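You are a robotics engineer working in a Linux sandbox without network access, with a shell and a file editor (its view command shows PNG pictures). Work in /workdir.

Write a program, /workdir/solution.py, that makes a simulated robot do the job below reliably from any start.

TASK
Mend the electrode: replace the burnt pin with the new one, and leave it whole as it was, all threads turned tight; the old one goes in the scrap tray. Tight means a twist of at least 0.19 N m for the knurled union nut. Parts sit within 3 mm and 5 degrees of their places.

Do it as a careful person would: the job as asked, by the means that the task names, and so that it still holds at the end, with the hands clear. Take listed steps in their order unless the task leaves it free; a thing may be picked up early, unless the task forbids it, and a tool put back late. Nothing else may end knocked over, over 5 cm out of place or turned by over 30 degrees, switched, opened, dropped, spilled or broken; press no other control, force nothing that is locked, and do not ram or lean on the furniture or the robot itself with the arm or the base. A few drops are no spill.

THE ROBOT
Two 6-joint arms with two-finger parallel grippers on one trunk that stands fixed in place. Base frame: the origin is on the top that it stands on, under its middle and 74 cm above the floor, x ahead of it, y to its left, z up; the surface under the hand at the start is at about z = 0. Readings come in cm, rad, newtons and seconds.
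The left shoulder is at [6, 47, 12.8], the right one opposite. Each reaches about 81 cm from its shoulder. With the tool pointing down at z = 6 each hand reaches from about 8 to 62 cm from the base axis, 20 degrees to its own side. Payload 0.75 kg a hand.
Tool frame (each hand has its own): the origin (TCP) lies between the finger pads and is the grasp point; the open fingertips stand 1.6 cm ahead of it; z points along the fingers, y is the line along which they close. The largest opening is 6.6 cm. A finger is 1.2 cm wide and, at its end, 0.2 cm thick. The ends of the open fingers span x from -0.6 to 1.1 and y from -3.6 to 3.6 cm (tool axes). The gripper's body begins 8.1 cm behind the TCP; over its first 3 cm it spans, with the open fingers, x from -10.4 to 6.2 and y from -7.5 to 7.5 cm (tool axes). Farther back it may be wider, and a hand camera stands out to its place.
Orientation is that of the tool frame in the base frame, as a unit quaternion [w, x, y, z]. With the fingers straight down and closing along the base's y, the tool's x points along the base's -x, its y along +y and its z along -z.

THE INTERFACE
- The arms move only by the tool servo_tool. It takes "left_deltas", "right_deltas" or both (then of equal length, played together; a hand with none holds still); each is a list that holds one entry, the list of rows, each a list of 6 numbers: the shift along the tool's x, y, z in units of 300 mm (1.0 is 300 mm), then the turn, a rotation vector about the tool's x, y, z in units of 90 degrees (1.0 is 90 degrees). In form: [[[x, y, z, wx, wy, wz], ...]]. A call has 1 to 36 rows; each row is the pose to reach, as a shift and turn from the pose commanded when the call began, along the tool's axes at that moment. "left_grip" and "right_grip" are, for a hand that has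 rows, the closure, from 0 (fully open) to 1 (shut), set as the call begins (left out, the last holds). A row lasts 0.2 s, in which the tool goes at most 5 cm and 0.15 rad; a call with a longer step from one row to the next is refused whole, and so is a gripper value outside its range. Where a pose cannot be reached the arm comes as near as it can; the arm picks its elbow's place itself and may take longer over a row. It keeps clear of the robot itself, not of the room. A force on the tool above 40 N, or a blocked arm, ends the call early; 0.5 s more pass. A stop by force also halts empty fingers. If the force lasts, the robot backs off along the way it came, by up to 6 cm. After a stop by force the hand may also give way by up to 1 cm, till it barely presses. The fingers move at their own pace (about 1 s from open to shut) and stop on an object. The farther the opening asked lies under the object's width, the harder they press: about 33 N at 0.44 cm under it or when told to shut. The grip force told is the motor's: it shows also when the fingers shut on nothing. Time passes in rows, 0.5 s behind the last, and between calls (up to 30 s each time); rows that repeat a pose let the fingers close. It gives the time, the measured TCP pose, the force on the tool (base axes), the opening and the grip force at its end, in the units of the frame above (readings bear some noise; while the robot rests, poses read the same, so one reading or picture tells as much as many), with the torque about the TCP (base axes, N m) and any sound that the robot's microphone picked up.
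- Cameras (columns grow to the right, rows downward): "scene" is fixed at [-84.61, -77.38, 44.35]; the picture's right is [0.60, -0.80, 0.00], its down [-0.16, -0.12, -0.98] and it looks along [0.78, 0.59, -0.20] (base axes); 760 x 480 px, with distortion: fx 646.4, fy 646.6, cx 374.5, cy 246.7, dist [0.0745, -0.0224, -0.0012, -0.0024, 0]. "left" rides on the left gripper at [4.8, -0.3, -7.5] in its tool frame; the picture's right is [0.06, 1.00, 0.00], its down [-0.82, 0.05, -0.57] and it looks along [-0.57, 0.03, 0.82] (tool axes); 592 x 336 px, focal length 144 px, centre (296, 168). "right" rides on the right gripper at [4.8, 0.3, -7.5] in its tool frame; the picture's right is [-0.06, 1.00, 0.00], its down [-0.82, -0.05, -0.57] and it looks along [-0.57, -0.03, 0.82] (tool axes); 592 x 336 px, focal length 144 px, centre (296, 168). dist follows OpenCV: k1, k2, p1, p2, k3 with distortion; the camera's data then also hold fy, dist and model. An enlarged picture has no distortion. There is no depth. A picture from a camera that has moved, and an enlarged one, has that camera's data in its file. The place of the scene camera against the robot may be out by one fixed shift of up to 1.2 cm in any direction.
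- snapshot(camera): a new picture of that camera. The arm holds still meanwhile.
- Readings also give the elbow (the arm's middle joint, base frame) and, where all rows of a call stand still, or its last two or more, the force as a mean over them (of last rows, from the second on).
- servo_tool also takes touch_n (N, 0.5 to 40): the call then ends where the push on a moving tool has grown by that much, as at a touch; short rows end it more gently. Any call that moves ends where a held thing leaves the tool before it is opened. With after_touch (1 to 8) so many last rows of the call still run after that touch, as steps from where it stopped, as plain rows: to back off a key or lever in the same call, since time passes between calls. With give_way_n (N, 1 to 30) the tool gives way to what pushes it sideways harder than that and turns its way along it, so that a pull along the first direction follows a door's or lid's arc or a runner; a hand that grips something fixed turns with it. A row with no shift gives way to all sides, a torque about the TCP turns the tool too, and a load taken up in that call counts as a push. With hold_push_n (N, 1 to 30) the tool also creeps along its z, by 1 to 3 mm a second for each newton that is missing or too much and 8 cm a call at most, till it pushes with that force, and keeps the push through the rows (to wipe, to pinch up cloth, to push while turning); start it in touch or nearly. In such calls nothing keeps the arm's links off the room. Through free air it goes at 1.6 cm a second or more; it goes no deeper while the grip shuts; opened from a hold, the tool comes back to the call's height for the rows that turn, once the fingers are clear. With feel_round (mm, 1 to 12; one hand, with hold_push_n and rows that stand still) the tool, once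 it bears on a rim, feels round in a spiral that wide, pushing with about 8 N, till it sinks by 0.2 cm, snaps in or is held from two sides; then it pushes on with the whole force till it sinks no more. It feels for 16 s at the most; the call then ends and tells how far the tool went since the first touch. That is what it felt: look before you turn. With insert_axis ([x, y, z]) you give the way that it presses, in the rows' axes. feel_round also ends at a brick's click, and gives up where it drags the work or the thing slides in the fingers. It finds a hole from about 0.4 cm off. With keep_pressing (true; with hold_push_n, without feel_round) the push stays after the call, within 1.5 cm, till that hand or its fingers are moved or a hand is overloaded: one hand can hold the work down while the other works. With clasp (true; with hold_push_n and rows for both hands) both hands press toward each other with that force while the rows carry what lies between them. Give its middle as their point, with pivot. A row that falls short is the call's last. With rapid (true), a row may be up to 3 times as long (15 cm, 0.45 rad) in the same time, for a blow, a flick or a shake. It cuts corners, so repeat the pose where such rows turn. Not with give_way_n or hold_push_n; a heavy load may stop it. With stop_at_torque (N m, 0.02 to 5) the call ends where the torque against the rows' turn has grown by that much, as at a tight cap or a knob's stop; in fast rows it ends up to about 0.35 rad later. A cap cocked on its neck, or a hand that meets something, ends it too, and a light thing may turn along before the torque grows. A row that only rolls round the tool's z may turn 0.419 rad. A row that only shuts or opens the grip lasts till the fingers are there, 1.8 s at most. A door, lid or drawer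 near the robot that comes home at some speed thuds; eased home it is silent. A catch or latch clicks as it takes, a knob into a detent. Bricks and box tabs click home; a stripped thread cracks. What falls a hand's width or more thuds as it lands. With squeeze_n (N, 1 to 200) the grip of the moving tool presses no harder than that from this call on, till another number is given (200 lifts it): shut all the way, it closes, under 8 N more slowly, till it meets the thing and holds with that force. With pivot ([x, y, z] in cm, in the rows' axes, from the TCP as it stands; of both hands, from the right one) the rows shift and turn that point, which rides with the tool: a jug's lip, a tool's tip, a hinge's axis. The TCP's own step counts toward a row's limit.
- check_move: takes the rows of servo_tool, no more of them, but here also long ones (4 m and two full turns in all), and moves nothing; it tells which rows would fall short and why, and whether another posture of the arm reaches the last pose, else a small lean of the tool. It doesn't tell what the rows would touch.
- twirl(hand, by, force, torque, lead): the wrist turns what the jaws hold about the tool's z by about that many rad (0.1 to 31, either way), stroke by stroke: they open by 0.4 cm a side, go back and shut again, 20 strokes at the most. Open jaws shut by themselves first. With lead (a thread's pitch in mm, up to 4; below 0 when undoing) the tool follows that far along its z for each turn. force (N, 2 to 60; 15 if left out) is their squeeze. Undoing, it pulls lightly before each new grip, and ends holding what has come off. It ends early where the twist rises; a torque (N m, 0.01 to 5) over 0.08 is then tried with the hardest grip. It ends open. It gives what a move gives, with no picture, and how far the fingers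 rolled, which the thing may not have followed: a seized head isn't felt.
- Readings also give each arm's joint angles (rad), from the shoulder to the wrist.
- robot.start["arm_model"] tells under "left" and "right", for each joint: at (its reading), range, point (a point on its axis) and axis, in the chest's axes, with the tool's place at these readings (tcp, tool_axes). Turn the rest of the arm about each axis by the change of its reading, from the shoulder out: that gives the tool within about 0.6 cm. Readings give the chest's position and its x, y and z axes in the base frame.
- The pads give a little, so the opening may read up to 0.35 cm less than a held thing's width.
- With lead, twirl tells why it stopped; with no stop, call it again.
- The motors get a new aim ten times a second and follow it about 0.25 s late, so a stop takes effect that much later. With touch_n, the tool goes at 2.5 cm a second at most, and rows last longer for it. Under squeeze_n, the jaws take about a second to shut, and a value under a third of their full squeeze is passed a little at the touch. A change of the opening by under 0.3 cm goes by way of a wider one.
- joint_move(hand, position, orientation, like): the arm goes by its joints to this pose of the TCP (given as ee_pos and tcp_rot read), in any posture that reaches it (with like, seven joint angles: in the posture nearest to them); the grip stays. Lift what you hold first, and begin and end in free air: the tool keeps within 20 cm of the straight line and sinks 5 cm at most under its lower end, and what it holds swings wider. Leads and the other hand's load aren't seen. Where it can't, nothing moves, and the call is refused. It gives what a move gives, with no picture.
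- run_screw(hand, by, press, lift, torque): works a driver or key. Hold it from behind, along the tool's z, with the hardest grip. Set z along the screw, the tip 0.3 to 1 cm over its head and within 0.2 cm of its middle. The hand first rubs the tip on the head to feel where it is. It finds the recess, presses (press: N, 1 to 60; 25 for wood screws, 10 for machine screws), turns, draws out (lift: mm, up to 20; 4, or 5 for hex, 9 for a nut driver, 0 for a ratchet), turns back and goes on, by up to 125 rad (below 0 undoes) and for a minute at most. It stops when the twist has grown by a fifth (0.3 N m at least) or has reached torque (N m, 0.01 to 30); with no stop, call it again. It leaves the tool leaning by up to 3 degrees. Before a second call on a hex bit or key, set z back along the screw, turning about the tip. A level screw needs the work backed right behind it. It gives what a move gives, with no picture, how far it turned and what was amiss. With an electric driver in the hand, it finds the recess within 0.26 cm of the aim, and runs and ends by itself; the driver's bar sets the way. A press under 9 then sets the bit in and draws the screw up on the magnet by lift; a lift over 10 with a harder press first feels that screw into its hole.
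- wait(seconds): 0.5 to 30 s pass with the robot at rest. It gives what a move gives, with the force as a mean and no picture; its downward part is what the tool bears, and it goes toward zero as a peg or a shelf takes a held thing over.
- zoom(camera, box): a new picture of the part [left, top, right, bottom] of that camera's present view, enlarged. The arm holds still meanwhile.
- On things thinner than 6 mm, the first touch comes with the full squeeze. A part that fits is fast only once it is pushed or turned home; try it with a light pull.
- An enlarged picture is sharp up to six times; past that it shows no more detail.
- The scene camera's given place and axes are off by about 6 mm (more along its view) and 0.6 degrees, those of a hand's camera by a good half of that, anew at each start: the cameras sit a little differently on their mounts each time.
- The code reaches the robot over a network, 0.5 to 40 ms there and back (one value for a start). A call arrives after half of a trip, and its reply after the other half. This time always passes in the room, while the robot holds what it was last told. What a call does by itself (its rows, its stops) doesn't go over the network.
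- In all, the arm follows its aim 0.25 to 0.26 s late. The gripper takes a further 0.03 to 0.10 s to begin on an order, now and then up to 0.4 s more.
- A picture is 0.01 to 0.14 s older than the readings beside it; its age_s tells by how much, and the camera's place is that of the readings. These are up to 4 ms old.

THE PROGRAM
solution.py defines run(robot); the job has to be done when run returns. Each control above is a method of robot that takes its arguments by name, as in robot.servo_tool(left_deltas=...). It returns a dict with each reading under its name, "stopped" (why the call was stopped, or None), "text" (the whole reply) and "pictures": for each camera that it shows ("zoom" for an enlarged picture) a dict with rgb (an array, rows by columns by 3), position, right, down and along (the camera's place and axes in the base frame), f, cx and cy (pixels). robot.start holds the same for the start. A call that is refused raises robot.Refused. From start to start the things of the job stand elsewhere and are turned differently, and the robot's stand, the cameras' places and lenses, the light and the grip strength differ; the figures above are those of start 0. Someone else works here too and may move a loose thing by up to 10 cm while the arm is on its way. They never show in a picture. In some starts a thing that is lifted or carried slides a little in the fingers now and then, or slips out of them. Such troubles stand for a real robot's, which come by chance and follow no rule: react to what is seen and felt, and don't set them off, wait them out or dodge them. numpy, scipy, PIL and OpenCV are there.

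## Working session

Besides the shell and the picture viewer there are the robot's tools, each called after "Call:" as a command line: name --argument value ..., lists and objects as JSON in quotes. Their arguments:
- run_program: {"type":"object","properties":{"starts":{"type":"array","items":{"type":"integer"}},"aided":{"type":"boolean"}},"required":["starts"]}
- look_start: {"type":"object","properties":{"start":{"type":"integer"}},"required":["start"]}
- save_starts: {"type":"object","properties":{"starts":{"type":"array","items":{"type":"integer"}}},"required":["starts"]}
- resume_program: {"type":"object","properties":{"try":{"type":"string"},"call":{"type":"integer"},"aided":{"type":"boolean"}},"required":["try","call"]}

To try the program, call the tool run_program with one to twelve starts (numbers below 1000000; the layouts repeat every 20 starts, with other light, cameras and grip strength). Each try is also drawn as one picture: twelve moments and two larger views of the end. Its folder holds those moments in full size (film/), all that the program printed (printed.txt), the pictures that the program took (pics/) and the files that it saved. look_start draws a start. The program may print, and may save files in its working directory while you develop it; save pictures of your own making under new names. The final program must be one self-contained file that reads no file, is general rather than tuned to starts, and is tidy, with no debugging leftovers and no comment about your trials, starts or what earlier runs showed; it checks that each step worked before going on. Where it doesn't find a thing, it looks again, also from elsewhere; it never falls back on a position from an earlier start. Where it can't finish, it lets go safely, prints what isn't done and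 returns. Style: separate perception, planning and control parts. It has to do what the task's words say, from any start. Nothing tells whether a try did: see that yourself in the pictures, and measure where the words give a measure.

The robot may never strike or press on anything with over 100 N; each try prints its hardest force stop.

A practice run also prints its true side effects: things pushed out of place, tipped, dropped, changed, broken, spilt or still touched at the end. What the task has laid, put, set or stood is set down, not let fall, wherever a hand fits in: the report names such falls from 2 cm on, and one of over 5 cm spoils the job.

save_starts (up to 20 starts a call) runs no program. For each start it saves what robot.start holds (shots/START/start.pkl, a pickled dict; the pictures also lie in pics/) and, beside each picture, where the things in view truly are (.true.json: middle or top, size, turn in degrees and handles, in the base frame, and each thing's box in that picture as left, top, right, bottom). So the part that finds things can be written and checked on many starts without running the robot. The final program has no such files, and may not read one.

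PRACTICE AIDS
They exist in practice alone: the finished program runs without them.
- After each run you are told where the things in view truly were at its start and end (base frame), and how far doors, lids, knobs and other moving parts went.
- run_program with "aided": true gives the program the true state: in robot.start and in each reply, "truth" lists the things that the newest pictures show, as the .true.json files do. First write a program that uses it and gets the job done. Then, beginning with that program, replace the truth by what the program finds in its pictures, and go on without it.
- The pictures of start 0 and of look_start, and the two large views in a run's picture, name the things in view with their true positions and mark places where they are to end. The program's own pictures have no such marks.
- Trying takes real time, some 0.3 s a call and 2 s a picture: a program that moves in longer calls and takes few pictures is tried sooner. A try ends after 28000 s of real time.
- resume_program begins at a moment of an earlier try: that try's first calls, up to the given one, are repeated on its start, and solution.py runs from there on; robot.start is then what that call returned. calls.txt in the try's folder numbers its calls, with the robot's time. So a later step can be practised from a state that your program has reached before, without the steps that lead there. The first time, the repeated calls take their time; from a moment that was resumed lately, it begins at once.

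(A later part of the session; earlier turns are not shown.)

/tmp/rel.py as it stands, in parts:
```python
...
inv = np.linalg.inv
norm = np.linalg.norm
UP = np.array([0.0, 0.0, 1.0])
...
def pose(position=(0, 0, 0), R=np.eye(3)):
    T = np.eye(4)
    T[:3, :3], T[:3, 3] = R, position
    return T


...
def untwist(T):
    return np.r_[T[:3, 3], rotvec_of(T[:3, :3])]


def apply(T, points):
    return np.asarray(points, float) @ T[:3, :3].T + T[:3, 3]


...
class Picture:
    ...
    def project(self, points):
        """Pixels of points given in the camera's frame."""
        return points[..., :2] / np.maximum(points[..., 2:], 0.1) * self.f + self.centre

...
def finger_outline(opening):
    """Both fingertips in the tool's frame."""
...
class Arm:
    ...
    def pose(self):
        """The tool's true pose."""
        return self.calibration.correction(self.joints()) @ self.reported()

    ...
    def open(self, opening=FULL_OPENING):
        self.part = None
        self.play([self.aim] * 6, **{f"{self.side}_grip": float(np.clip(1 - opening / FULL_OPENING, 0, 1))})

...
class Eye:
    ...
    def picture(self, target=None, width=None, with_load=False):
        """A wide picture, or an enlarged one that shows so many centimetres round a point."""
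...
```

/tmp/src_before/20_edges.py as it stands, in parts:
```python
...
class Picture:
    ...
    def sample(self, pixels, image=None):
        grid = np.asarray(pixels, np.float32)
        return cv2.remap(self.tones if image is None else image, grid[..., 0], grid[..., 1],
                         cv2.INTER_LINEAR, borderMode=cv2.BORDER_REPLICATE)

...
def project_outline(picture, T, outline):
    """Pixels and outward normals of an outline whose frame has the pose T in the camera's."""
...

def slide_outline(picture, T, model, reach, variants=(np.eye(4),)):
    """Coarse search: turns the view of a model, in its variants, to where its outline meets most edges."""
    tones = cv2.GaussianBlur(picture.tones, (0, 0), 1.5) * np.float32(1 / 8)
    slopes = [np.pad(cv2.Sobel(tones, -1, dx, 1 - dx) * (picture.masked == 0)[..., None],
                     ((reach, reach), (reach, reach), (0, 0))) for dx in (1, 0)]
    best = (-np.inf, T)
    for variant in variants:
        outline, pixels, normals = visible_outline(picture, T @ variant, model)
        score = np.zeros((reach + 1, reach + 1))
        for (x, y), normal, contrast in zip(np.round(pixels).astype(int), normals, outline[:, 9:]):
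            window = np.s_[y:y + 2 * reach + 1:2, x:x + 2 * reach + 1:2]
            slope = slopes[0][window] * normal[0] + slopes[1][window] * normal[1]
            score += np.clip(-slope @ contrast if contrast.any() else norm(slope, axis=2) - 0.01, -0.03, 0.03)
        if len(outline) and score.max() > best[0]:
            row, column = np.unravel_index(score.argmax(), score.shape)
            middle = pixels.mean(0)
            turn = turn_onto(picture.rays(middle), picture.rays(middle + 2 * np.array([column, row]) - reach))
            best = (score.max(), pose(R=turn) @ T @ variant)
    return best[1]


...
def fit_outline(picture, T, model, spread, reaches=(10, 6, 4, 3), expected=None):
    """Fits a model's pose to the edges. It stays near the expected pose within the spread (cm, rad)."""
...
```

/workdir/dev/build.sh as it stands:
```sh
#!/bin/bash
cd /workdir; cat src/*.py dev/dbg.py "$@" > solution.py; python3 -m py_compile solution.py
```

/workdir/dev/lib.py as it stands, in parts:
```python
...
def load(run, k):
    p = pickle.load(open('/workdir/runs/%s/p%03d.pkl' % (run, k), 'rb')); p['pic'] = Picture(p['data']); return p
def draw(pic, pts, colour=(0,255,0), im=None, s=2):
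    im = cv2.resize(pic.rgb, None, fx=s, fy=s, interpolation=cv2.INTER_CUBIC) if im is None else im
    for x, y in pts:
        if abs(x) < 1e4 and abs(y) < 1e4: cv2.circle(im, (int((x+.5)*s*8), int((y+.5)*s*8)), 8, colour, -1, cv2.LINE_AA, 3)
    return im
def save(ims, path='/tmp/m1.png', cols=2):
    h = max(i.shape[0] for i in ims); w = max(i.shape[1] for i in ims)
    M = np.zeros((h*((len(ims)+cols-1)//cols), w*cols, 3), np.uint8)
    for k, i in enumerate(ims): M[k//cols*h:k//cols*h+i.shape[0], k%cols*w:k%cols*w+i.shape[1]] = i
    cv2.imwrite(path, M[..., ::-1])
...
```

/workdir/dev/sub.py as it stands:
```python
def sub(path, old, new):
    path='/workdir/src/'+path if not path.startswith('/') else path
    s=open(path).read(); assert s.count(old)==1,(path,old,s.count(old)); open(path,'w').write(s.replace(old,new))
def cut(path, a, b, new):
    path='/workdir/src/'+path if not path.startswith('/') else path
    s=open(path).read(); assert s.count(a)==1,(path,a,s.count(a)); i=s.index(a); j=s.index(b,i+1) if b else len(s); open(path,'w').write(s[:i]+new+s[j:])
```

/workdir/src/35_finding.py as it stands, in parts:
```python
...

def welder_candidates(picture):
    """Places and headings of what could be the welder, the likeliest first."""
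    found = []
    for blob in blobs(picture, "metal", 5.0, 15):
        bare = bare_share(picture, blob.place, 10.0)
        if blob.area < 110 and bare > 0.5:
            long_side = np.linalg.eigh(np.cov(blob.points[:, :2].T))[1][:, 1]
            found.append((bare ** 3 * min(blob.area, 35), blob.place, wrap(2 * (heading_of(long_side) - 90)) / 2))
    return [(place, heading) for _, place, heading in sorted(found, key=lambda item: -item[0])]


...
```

View /workdir/runs/029_start205/film.png

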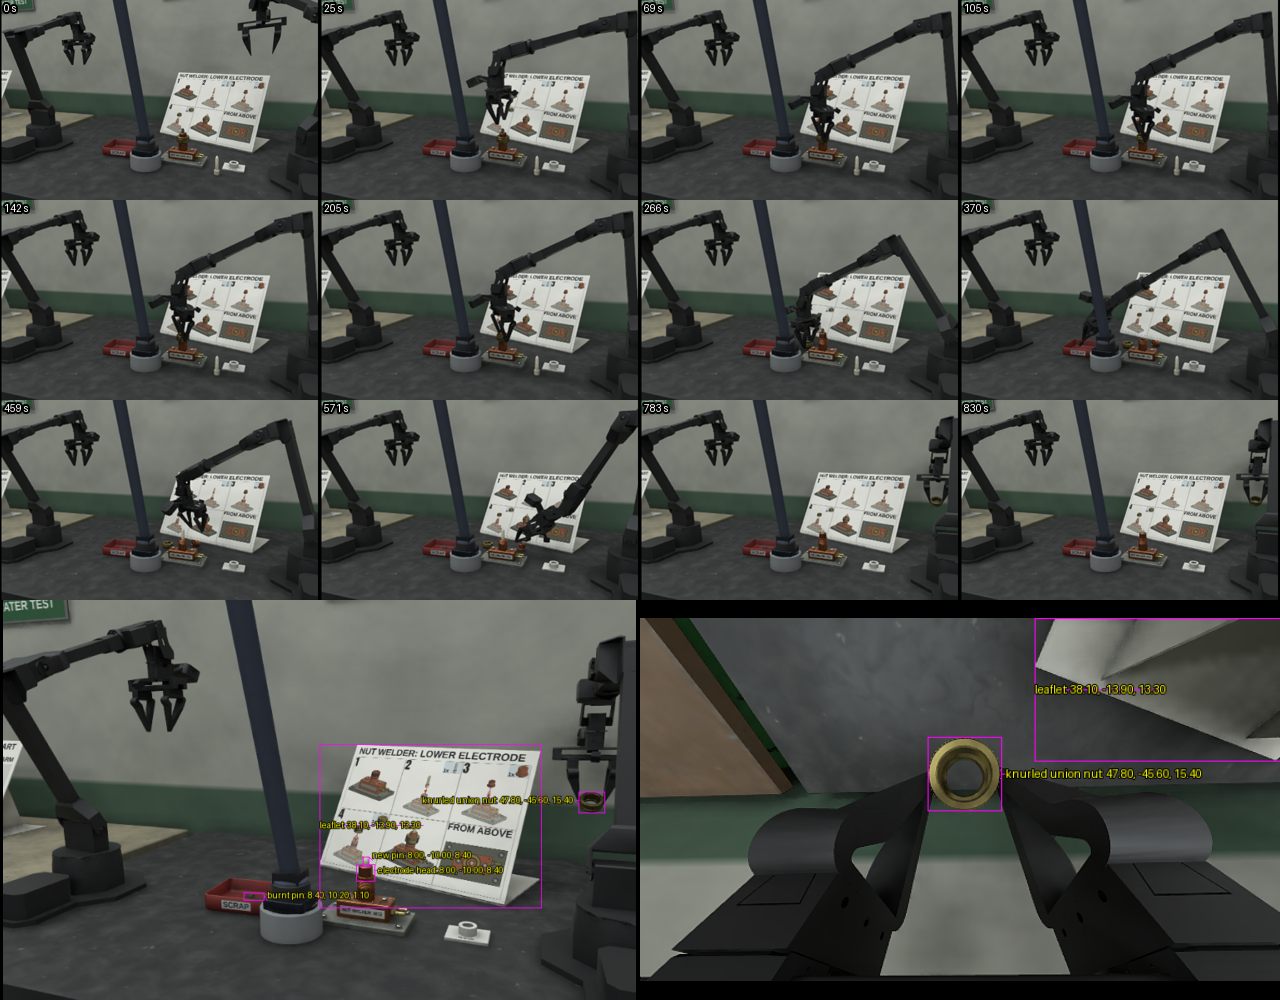

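View /workdir/runs/029_start208/film.png

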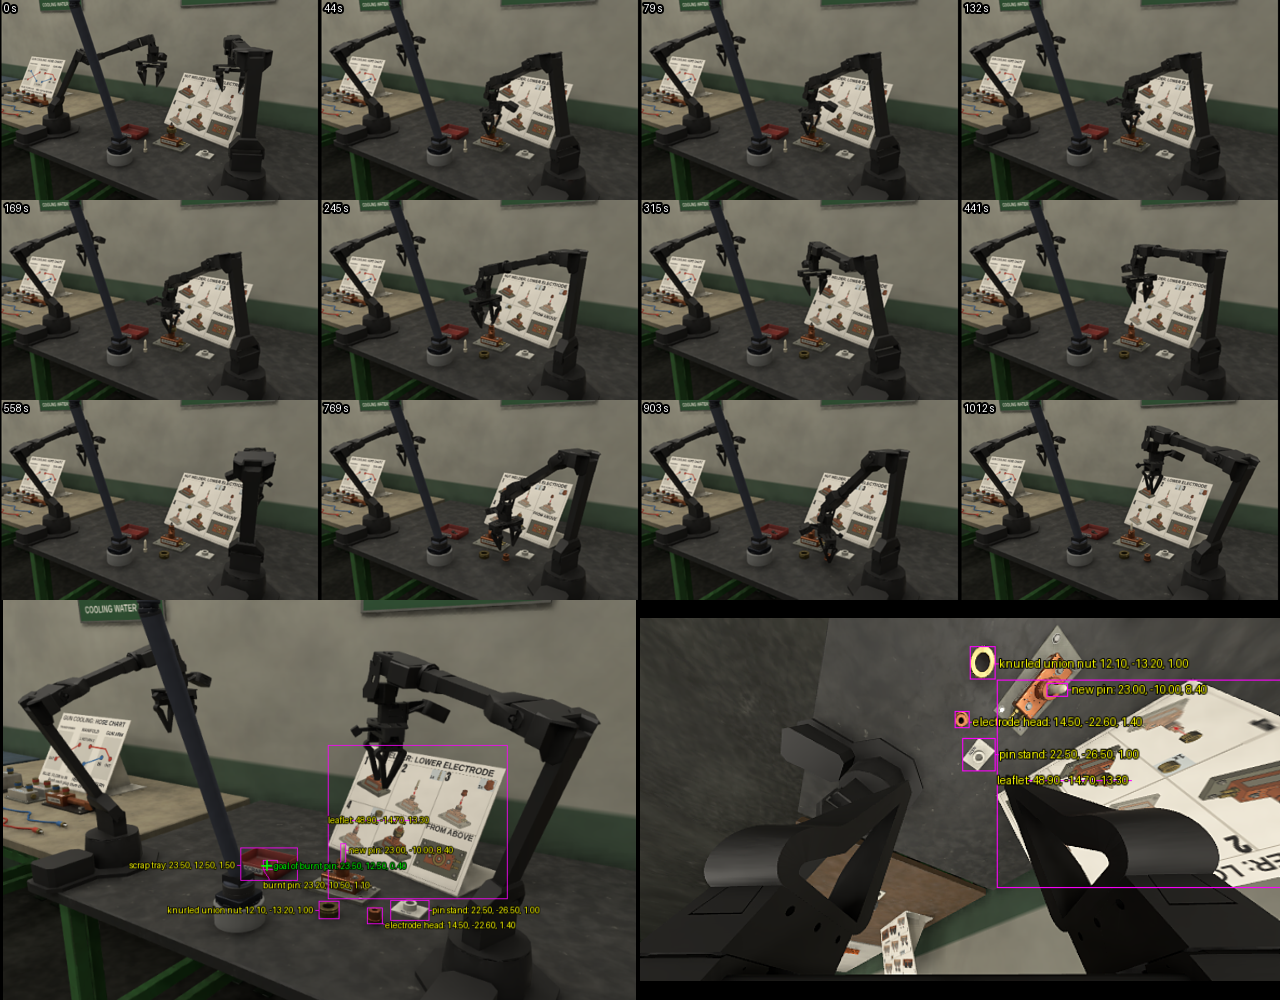

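```bash
cd /workdir && dev/build.sh && cut -c1-100 runs/029_start208/printed.txt | uniq -c; cat runs/029_start203/printed.txt | cut -c1-100
```

```text
      4 Trouble: the electrode head was not found.
      8 Trouble: the fingers did not get the electrode head.
      1 Not done: fitting the head, tightening the union nut.
Trouble: the right arm was stopped: stopped in row 10 (right hand): the force on the tool passed its
The union nut is tight: the wrist read 0.52 N m.
The electrode is mended.
```

Call:
run_program --starts '[203,205,208]' --aided true

```text
start 203: the program ran to its end; ended at 785 s after 369 calls; force stops 0; side effects: none; picture: runs/030_start203/film.png
truly, at the start (base frame, cm): new pin middle [8.2, -33.5, 2.9], turned -41.0 degrees; electrode head middle [8.0, -10.0, 8.4], turned -90.0 degrees; knurled union nut middle [8.0, -10.0, 7.7], turned -90.0 degrees; burnt pin middle [8.0, -10.0, 8.4], turned -90.0 degrees; scrap tray top [8.5, 12.5, 0.4], turned -87.0 degrees; pin stand middle [7.5, -26.5, 1.0], turned -90.0 degrees
truly, at the end (base frame, cm): new pin middle [8.0, -10.0, 8.4], turned -36.0 degrees; electrode head middle [8.0, -10.0, 8.4], turned -7.0 degrees; knurled union nut middle [8.0, -10.0, 7.7], turned 12.0 degrees; burnt pin middle [8.3, 10.2, 1.1], turned 13.0 degrees; scrap tray top [8.5, 12.5, 0.4], turned -87.0 degrees; pin stand middle [7.5, -26.5, 1.0], turned -90.0 degrees; scrap tray middle [8.5, 12.5, 1.5], turned -87.0 degrees; leaflet middle [42.8, 0.2, 13.3], turned -91.0 degrees
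The union nut is tight: the wrist read 0.53 N m.
The electrode is mended.

start 205: the program ran to its end; ended at 774 s after 361 calls; force stops 0; side effects: none; picture: runs/030_start205/film.png
truly, at the start (base frame, cm): new pin middle [1.6, -22.3, 2.9], turned -176.0 degrees; electrode head middle [8.0, -10.0, 8.4], turned -90.0 degrees; knurled union nut middle [8.0, -10.0, 7.7], turned -90.0 degrees; burnt pin middle [8.0, -10.0, 8.4], turned -90.0 degrees; leaflet middle [38.1, -13.9, 13.3], turned -107.0 degrees; pin stand middle [7.5, -26.5, 1.0], turned -90.0 degrees
truly, at the end (base frame, cm): new pin middle [8.0, -10.0, 8.4], turned 170.0 degrees; electrode head middle [8.0, -10.0, 8.4], turned -79.0 degrees; knurled union nut middle [8.0, -10.0, 7.7], turned -21.0 degrees; burnt pin middle [8.6, 10.4, 1.1], turned 165.0 degrees; scrap tray top [8.5, 12.5, 0.4], turned -87.0 degrees; pin stand middle [7.5, -26.5, 1.0], turned -90.0 degrees; leaflet middle [38.1, -13.9, 13.3], turned -107.0 degrees; scrap tray middle [8.5, 12.5, 1.5], turned -87.0 degrees
Trouble: the union nut is no longer where it was.
The union nut is tight: the wrist read 0.65 N m.
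The electrode is mended.

start 208: the program ran to its end; ended at 887 s after 397 calls; force stops 0; side effects: none; picture: runs/030_start208/film.png
truly, at the start (base frame, cm): new pin middle [11.5, -4.1, 2.9], turned 36.0 degrees; electrode head middle [23.0, -10.0, 8.4], turned -90.0 degrees; knurled union nut middle [23.0, -10.0, 7.7], turned -90.0 degrees; burnt pin middle [23.0, -10.0, 8.4], turned -90.0 degrees; scrap tray top [23.5, 12.5, 0.4], turned -87.0 degrees; leaflet middle [48.9, -14.7, 13.3], turned -105.0 degrees; scrap tray middle [23.5, 12.5, 1.5], turned -87.0 degrees; pin stand middle [22.5, -26.5, 1.0], turned -90.0 degrees
truly, at the end (base frame, cm): new pin middle [11.5, -4.1, 2.9], turned 36.0 degrees; electrode head middle [23.0, -10.0, 8.4], turned -34.0 degrees; knurled union nut middle [12.2, -13.3, 1.0], turned 63.0 degrees; burnt pin middle [23.0, -10.0, 8.4], turned -90.0 degrees; scrap tray top [23.5, 12.5, 0.4], turned -87.0 degrees; leaflet middle [48.9, -14.7, 13.3], turned -105.0 degrees; scrap tray middle [23.5, 12.5, 1.5], turned -87.0 degrees; pin stand middle [22.5, -26.5, 1.0], turned -90.0 degrees
Trouble: the electrode head was not found.
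Trouble: the electrode head was not found.
Trouble: the electrode head was not found.
Trouble: the electrode head was not found.
Trouble: the electrode head was not found.
Trouble: the electrode head was not found.
Trouble: the electrode head was not found.
Trouble: the electrode head was not found.
Not done: taking off the head, scrapping the burnt pin, fitting the new pin, fitting the head, tightening the union nut.
```

```bash
cd /workdir && sed -n '/CHECKPOINT.*taking off the union nut/,$p' runs/030_start208/out.txt | grep -v -E '^(   rests|  pic)' | cut -c1-130 | head -42; grep -h '^shut' runs/02[67]*/out.txt | awk '$2>1.5 && $2<3.2 {print $2}' | sort -n | uniq -c | tr '\n' ' '; grep -h '^shut' runs/030_start208/out.txt | tr '\n' ' '
```

```text
CHECKPOINT 97 taking off the union nut
glide [ 0.09  0.18 12.  ] miss [0.13 0.07 0.07] [ 0.36 -0.02  0.08]
  sag [ 0.17 15.56  5.02 -1.75  0.11 -0.9 ]
glide [ 0.09  0.18 10.  ] miss [ 0.05 -0.04 -0.04] [-0.07 -0.12  0.19]
  sag [-0.07 15.64  5.61 -3.07 -0.44 -2.26]
glide [-0.06  0.23 10.31] miss [-0.08 -0.17 -0.34] [-0.39  0.44 -0.26]
shut 2.9
TROUBLE the electrode head was not found 306.4
welder 1.0 90 [ 0.03  0.06  0.03  0.1  -0.3  -0.01]
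seated electrode head [0.02 0.04 7.18] 0.813
glide [ 0.09  0.18 12.18] miss [-0.07 -0.03  0.03] [-0.01  0.16 -0.09]
  sag [-0.11 14.98  6.   -1.79  0.48 -1.87]
glide [ 0.09  0.18 10.18] miss [0.02 0.1  0.06] [ 0.22  0.05 -0.09]
glide [ 0.09  0.18 10.18] miss [0.03 0.06 0.01] [ 0.03 -0.07  0.01]
  sag [-0.21 15.9   3.58 -0.93 -0.06 -1.53]
glide [-0.01  0.27 10.5 ] miss [-0.14 -0.23 -0.31] [-0.64  0.41 -0.17]
shut 2.87
TROUBLE the electrode head was not found 382.2
welder 1.0 88 [ 0.02  0.03  0.    0.09 -0.3   0.  ]
seated electrode head [0.01 0.03 7.04] 0.809
glide [ 0.09  0.18 12.04] miss [-0.01 -0.13  0.07] [ 0.04  0.06 -0.18]
  sag [-1.13 13.53  5.79 -0.23 -0.   -1.1 ]
glide [ 0.09  0.18 10.04] miss [-0.    0.11  0.11] [ 0.18 -0.09  0.02]
glide [ 0.09  0.18 10.04] miss [-0.05 -0.07 -0.18] [-0.34  0.12  0.02]
glide [ 0.09  0.18 10.04] miss [-0.05 -0.03 -0.23] [-0.19  0.09  0.09]
glide [ 0.09  0.18 10.04] miss [ 0.04 -0.07 -0.15] [-0.09  0.15  0.03]
glide [ 0.09  0.18 10.04] miss [ 0.05  0.06 -0.13] [-0.03  0.04 -0.23]
glide [ 0.09  0.18 10.04] miss [ 0.05 -0.03 -0.04] [-0.17 -0.18  0.07]
  sag [-0.97 20.67  6.73 -1.78 -2.6  -0.37]
glide [ 0.02  0.17 10.33] miss [-0.07 -0.18 -0.17] [-0.43  0.28 -0.11]
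shut 2.87
TROUBLE the electrode head was not found 465.5
welder 1.0 90 [ 0.03  0.04 -0.02  0.05 -0.29 -0.  ]
seated electrode head [0.06 0.03 6.99] 0.777
glide [ 0.09  0.18 11.99] miss [-0.14  0.    0.3 ] [ 0.36 -0.01 -0.03]
glide [ 0.09  0.18 11.99] miss [ 0.03 -0.02 -0.15] [-0.31 -0.    0.08]
  sag [ 0.9  15.16  7.66 -0.62 -0.89  0.97]
glide [0.09 0.18 9.99] miss [0.01 0.07 0.25] [ 0.18 -0.1   0.01]
glide [0.09 0.18 9.99] miss [ 0.09 -0.03 -0.17] [0.05 0.1  0.18]
glide [0.09 0.18 9.99] miss [ 0.01 -0.07 -0.16] [-0.19  0.09 -0.23]
glide [0.09 0.18 9.99] miss [-0.02 -0.11 -0.27] [-0.51  0.16 -0.08]
glide [0.09 0.18 9.99] miss [-0.04  0.07 -0.1 ] [0.13 0.01 0.02]
      3 2.22       6 2.23       9 2.24       3 2.26       1 2.27       1 2.28       7 2.29       9 2.3       4 2.31       5 2.32       2 2.79 shut 4.06 shut 4.0 shut 4.0 shut 4.0 shut 4.0 shut 4.0 shut 4.0 shut 4.0 shut 4.0 shut 2.9 shut 2.87 shut 2.87 shut 2.87 shut 2.84 shut 2.87 shut 2.87 shut 2.87 
```

```bash
cd /workdir && grep -H '^fingers' runs/026_start94/out.txt runs/030*/out.txt runs/027*/out.txt | sed 's#runs/##; s#/out.txt##' | cut -c1-100; grep '^welder' runs/030_start208/out.txt | head -8; cat > dev/v4.py <<'EOF'
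exec(open('/workdir/dev/lib.py').read())
ims=[]
for run in sys.argv[1:]:
    p=load(run,0); pic=p['pic']; m=load(run,14)['mount']
    o=finger_outline(p['opening'])
    im=draw(pic,pic.project(apply(inv(p['mount']),o[:,:3])),(255,0,0),s=1.08)
    ims.append(draw(pic,pic.project(apply(inv(m),o[:,:3])),(0,255,0),im,s=1.08)); print(run,p['mount'][:3,3],m[:3,3])
save(ims)
EOF
python3 dev/v4.py 030_start208 026_start94 030_start203 030_start205
```

```text
026_start94:fingers 1.0 [-0.05  0.01 -0.17 -0.   -0.    0.  ]
030_start203:fingers 1.0 [ 0.52 -0.11 -0.54 -0.   -0.   -0.  ]
030_start205:fingers 1.0 [-0.14  0.33  0.24 -0.   -0.   -0.  ]
030_start208:fingers 0.925 [-0.54  0.07 -0.57 -0.01  0.    0.02]
027_start133:fingers 1.0 [-0.29 -0.03  0.44  0.   -0.   -0.  ]
027_start134:fingers 1.0 [-0.05  0.24  0.64  0.   -0.   -0.  ]
027_start135:fingers 0.574 [ 0.5   0.31  0.79 -0.   -0.    0.01]
027_start135:fingers 0.836 [ 0.71 -0.14  0.18  0.   -0.   -0.01]
027_start136:fingers 1.0 [-0.37 -0.27  0.61 -0.   -0.    0.01]
027_start137:fingers 0.758 [ 0.42 -0.26 -0.29  0.01 -0.   -0.01]
027_start137:fingers 1.0 [ 0.56 -0.09 -0.63 -0.   -0.    0.  ]
027_start138:fingers 1.0 [ 0.08 -0.11  0.19  0.   -0.   -0.  ]
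027_start139:fingers 1.0 [ 0.27 -0.13 -0.79 -0.   -0.    0.  ]
027_start140:fingers 1.0 [ 0.14 -0.01 -0.43 -0.   -0.   -0.  ]
027_start141:fingers 1.0 [-0.28 -0.17 -0.23 -0.    0.    0.  ]
027_start143:fingers 1.0 [ 0.02  0.11  0.23  0.   -0.   -0.01]
027_start144:fingers 1.0 [-0.09 -0.02 -0.45 -0.   -0.   -0.  ]
027_start145:fingers 1.0 [ 0.12  0.15 -0.05 -0.    0.   -0.  ]
welder 0.995 187 [ 0.03  1.31 -1.1   0.67  1.9   3.25]
welder 0.97 159 [-0.19  0.24  0.09 -0.02  0.03  0.14]
welder 0.967 202 [ 0.09 -0.47  0.06 -0.04 -0.6  -0.  ]
welder 0.979 189 [-0.03 -0.12  0.05  0.07 -0.17  0.14]
welder 0.957 154 [-0.12  0.37  0.03 -0.36  0.04  0.22]
welder 0.956 174 [ 0.04  0.07  0.05 -0.05  0.03  0.03]
welder 0.988 158 [ 0.04 -0.05  0.02  0.02 -0.02  0.01]
welder 1.0 90 [ 0.03  0.06  0.03  0.1  -0.3  -0.01]
030_start208 [ 4.747  0.312 -7.444] [ 5.416  0.434 -6.965]
026_start94 [ 4.768  0.348 -7.459] [ 4.808  0.368 -7.289]
030_start203 [ 4.804  0.254 -7.454] [ 4.287  0.375 -6.939]
030_start205 [ 4.817  0.33  -7.445] [ 4.951  0.03  -7.679]
```

View /tmp/m1.png

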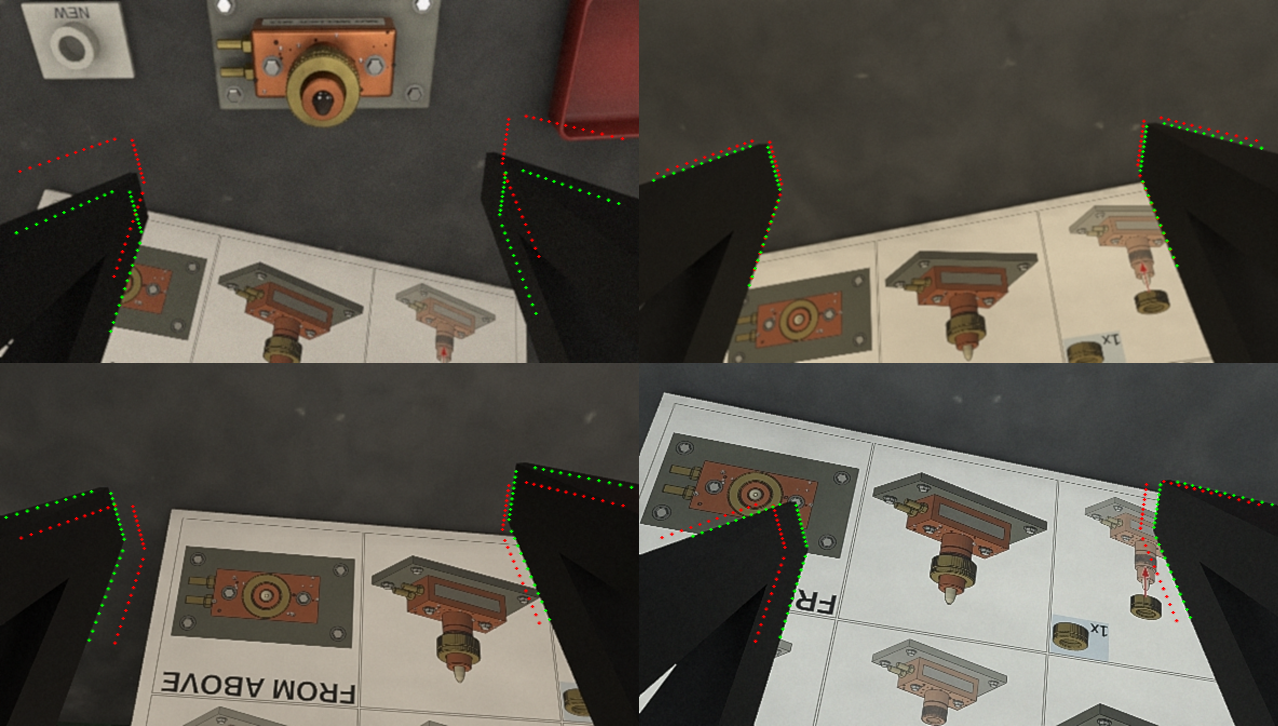

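```bash
cd /workdir && cat > /tmp/e5.py <<'EOF'
exec(open('/workdir/dev/sub.py').read())
sub('35_finding.py','def welder_candidates(picture):','''def fitted_fingers(picture, expected, opening):
    """The tool's pose in the camera's frame by the open fingertips, and how much darker they are than what is round."""
    outline = finger_outline(opening)

    def fit(depth):
        T = slide_outline(picture, expected, lambda eye: outline, 56, [pose(depth * UP)], clip=0.15)
        T = pose(apply(T, UP) - expected[:3, 2], expected[:3, :3])
        return fit_outline(picture, T, lambda eye: outline, [0.5] * 3 + [0.004] * 3, expected=expected)

    def contrast(fit):
        pixels, normals = project_outline(picture, fit.T, outline)
        outside, inside = picture.sample([pixels + 2.5 * normals, pixels - 2.5 * normals])[..., 0]
        return np.clip(outside - inside, 0, 0.5).mean() * fit.share

    best = max((fit(depth) for depth in np.linspace(-0.9, 0.9, 7)), key=contrast)
    return best, contrast(best)


def welder_candidates(picture):''')
sub('20_edges.py','variants=(np.eye(4),)):','variants=(np.eye(4),), clip=0.03):')
sub('20_edges.py','norm(slope, axis=2) - 0.01, -0.03, 0.03)','norm(slope, axis=2) - 0.01, -clip, clip)')
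EOF
python3 /tmp/e5.py; cat > dev/v5.py <<'EOF'
exec(open('/workdir/dev/lib.py').read())
import re,os,time
res=[]
for d in sorted(glob.glob('/workdir/runs/0[12]9_*')+glob.glob('/workdir/runs/02[0-7]_*')+glob.glob('/workdir/runs/03*')):
    if not os.path.exists(d+'/out.txt'): continue
    t=open(d+'/out.txt').read()
    for m in re.finditer(r'pic (\d+) call \d+\nfingers ([\d.]+) \[(.*)\]',t):
        run=d.split('/')[-1]; p=load(run,int(m.group(1))); e=inv(p['mount'])
        fit,c=fitted_fingers(p['pic'],e,p['opening']); x=untwist(inv(e)@fit.T); old=np.array([float(v) for v in m.group(3).split()])
        res.append((c,fit.share,run,int(m.group(1)),x,old,float(m.group(2)),fit.T))
res.sort(key=lambda r:r[0]); print(len(res), np.percentile([r[0] for r in res],[5,25,50,75]))
ims=[]
for k,r in enumerate(res):
    if k<8 or norm(r[4][:3]-r[5][:3])>0.08:
        print(r[2],r[3],'c %.2f share %.2f'%r[:2],r[4][:3],np.degrees(r[4][3:]).round(1),'old',r[6],r[5][:3])
        p=load(r[2],r[3]); ims.append(draw(p['pic'],p['pic'].project(apply(r[7],finger_outline(p['opening'])[:,:3])),s=0.72))
save(ims[:12],cols=3); print(np.std([r[4][:3] for r in res],0), np.abs([r[4][:3] for r in res]).max(0))
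EOF
time python3 dev/v5.py
```

```text
74 [0.444 0.478 0.491 0.498]
019_start63 0 c 0.42 share 1.00 [ 0.039 -0.07  -0.173] [ 0.2 -0.  -0.2] old 1.0 [ 0.04 -0.07 -0.17]
027_start137 0 c 0.44 share 0.97 [ 0.565 -0.085 -0.773] [-0.1 -0.   0.1] old 0.758 [ 0.42 -0.26 -0.29]
023_start117 0 c 0.44 share 0.97 [ 0.28  -0.339  0.484] [-0.  -0.1  0. ] old 0.971 [ 0.28 -0.34  0.48]
020_start83 0 c 0.44 share 1.00 [ 0.39  -0.337 -0.269] [ 0.1 -0.2 -0.1] old 1.0 [ 0.39 -0.34 -0.27]
027_start135 5 c 0.44 share 0.97 [ 0.838  0.018 -0.288] [-0.1  0.   0.1] old 0.836 [ 0.71 -0.14  0.18]
025_start123 0 c 0.45 share 1.00 [ 0.49   0.349 -0.629] [ 0.2 -0.1 -0.1] old 0.797 [ 0.31  0.54 -0.05]
025_start124 0 c 0.46 share 1.00 [ 0.234  0.015 -0.265] [ 0.1  0.  -0.2] old 1.0 [ 0.23  0.01 -0.26]
025_start125 0 c 0.47 share 1.00 [ 0.137 -0.444  0.001] [-0.1 -0.1 -0. ] old 1.0 [ 0.14 -0.44  0.  ]
027_start135 0 c 0.48 share 1.00 [ 0.873 -0.055 -0.338] [-0.   0.   0.1] old 0.574 [0.5  0.31 0.79]
030_start208 0 c 0.50 share 1.00 [-0.865 -0.214  0.295] [-0.  -0.1 -0.1] old 0.925 [-0.54  0.07 -0.57]
[0.332 0.212 0.355] [0.873 0.47  0.792]
real	0m6.333s
user	0m5.633s
sys	0m0.807s
```

View /tmp/m1.png

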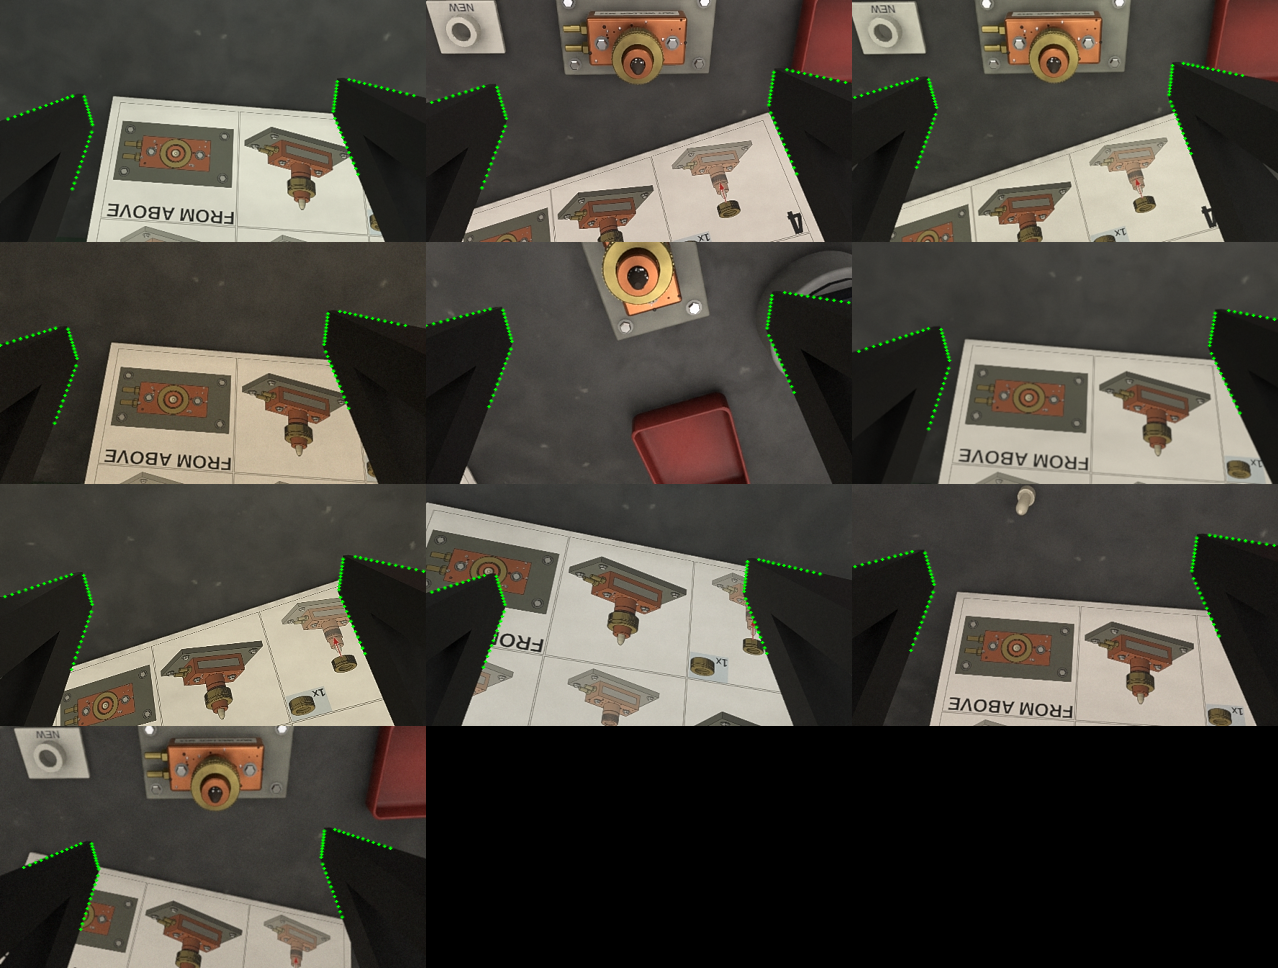

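```bash
cd /workdir; ls; wc -l src/*
```

```text
__pycache__
dev
pics
runs
shots
solution.py
src
start0
    7 src/00_head.py
  154 src/10_geometry.py
  180 src/20_edges.py
   56 src/30_models.py
   99 src/32_parts.py
  260 src/35_finding.py
   86 src/40_calibration.py
  283 src/50_planning.py
  174 src/60_arm.py
  103 src/70_eye.py
  450 src/80_job.py
   15 src/90_run.py
 1867 total
```

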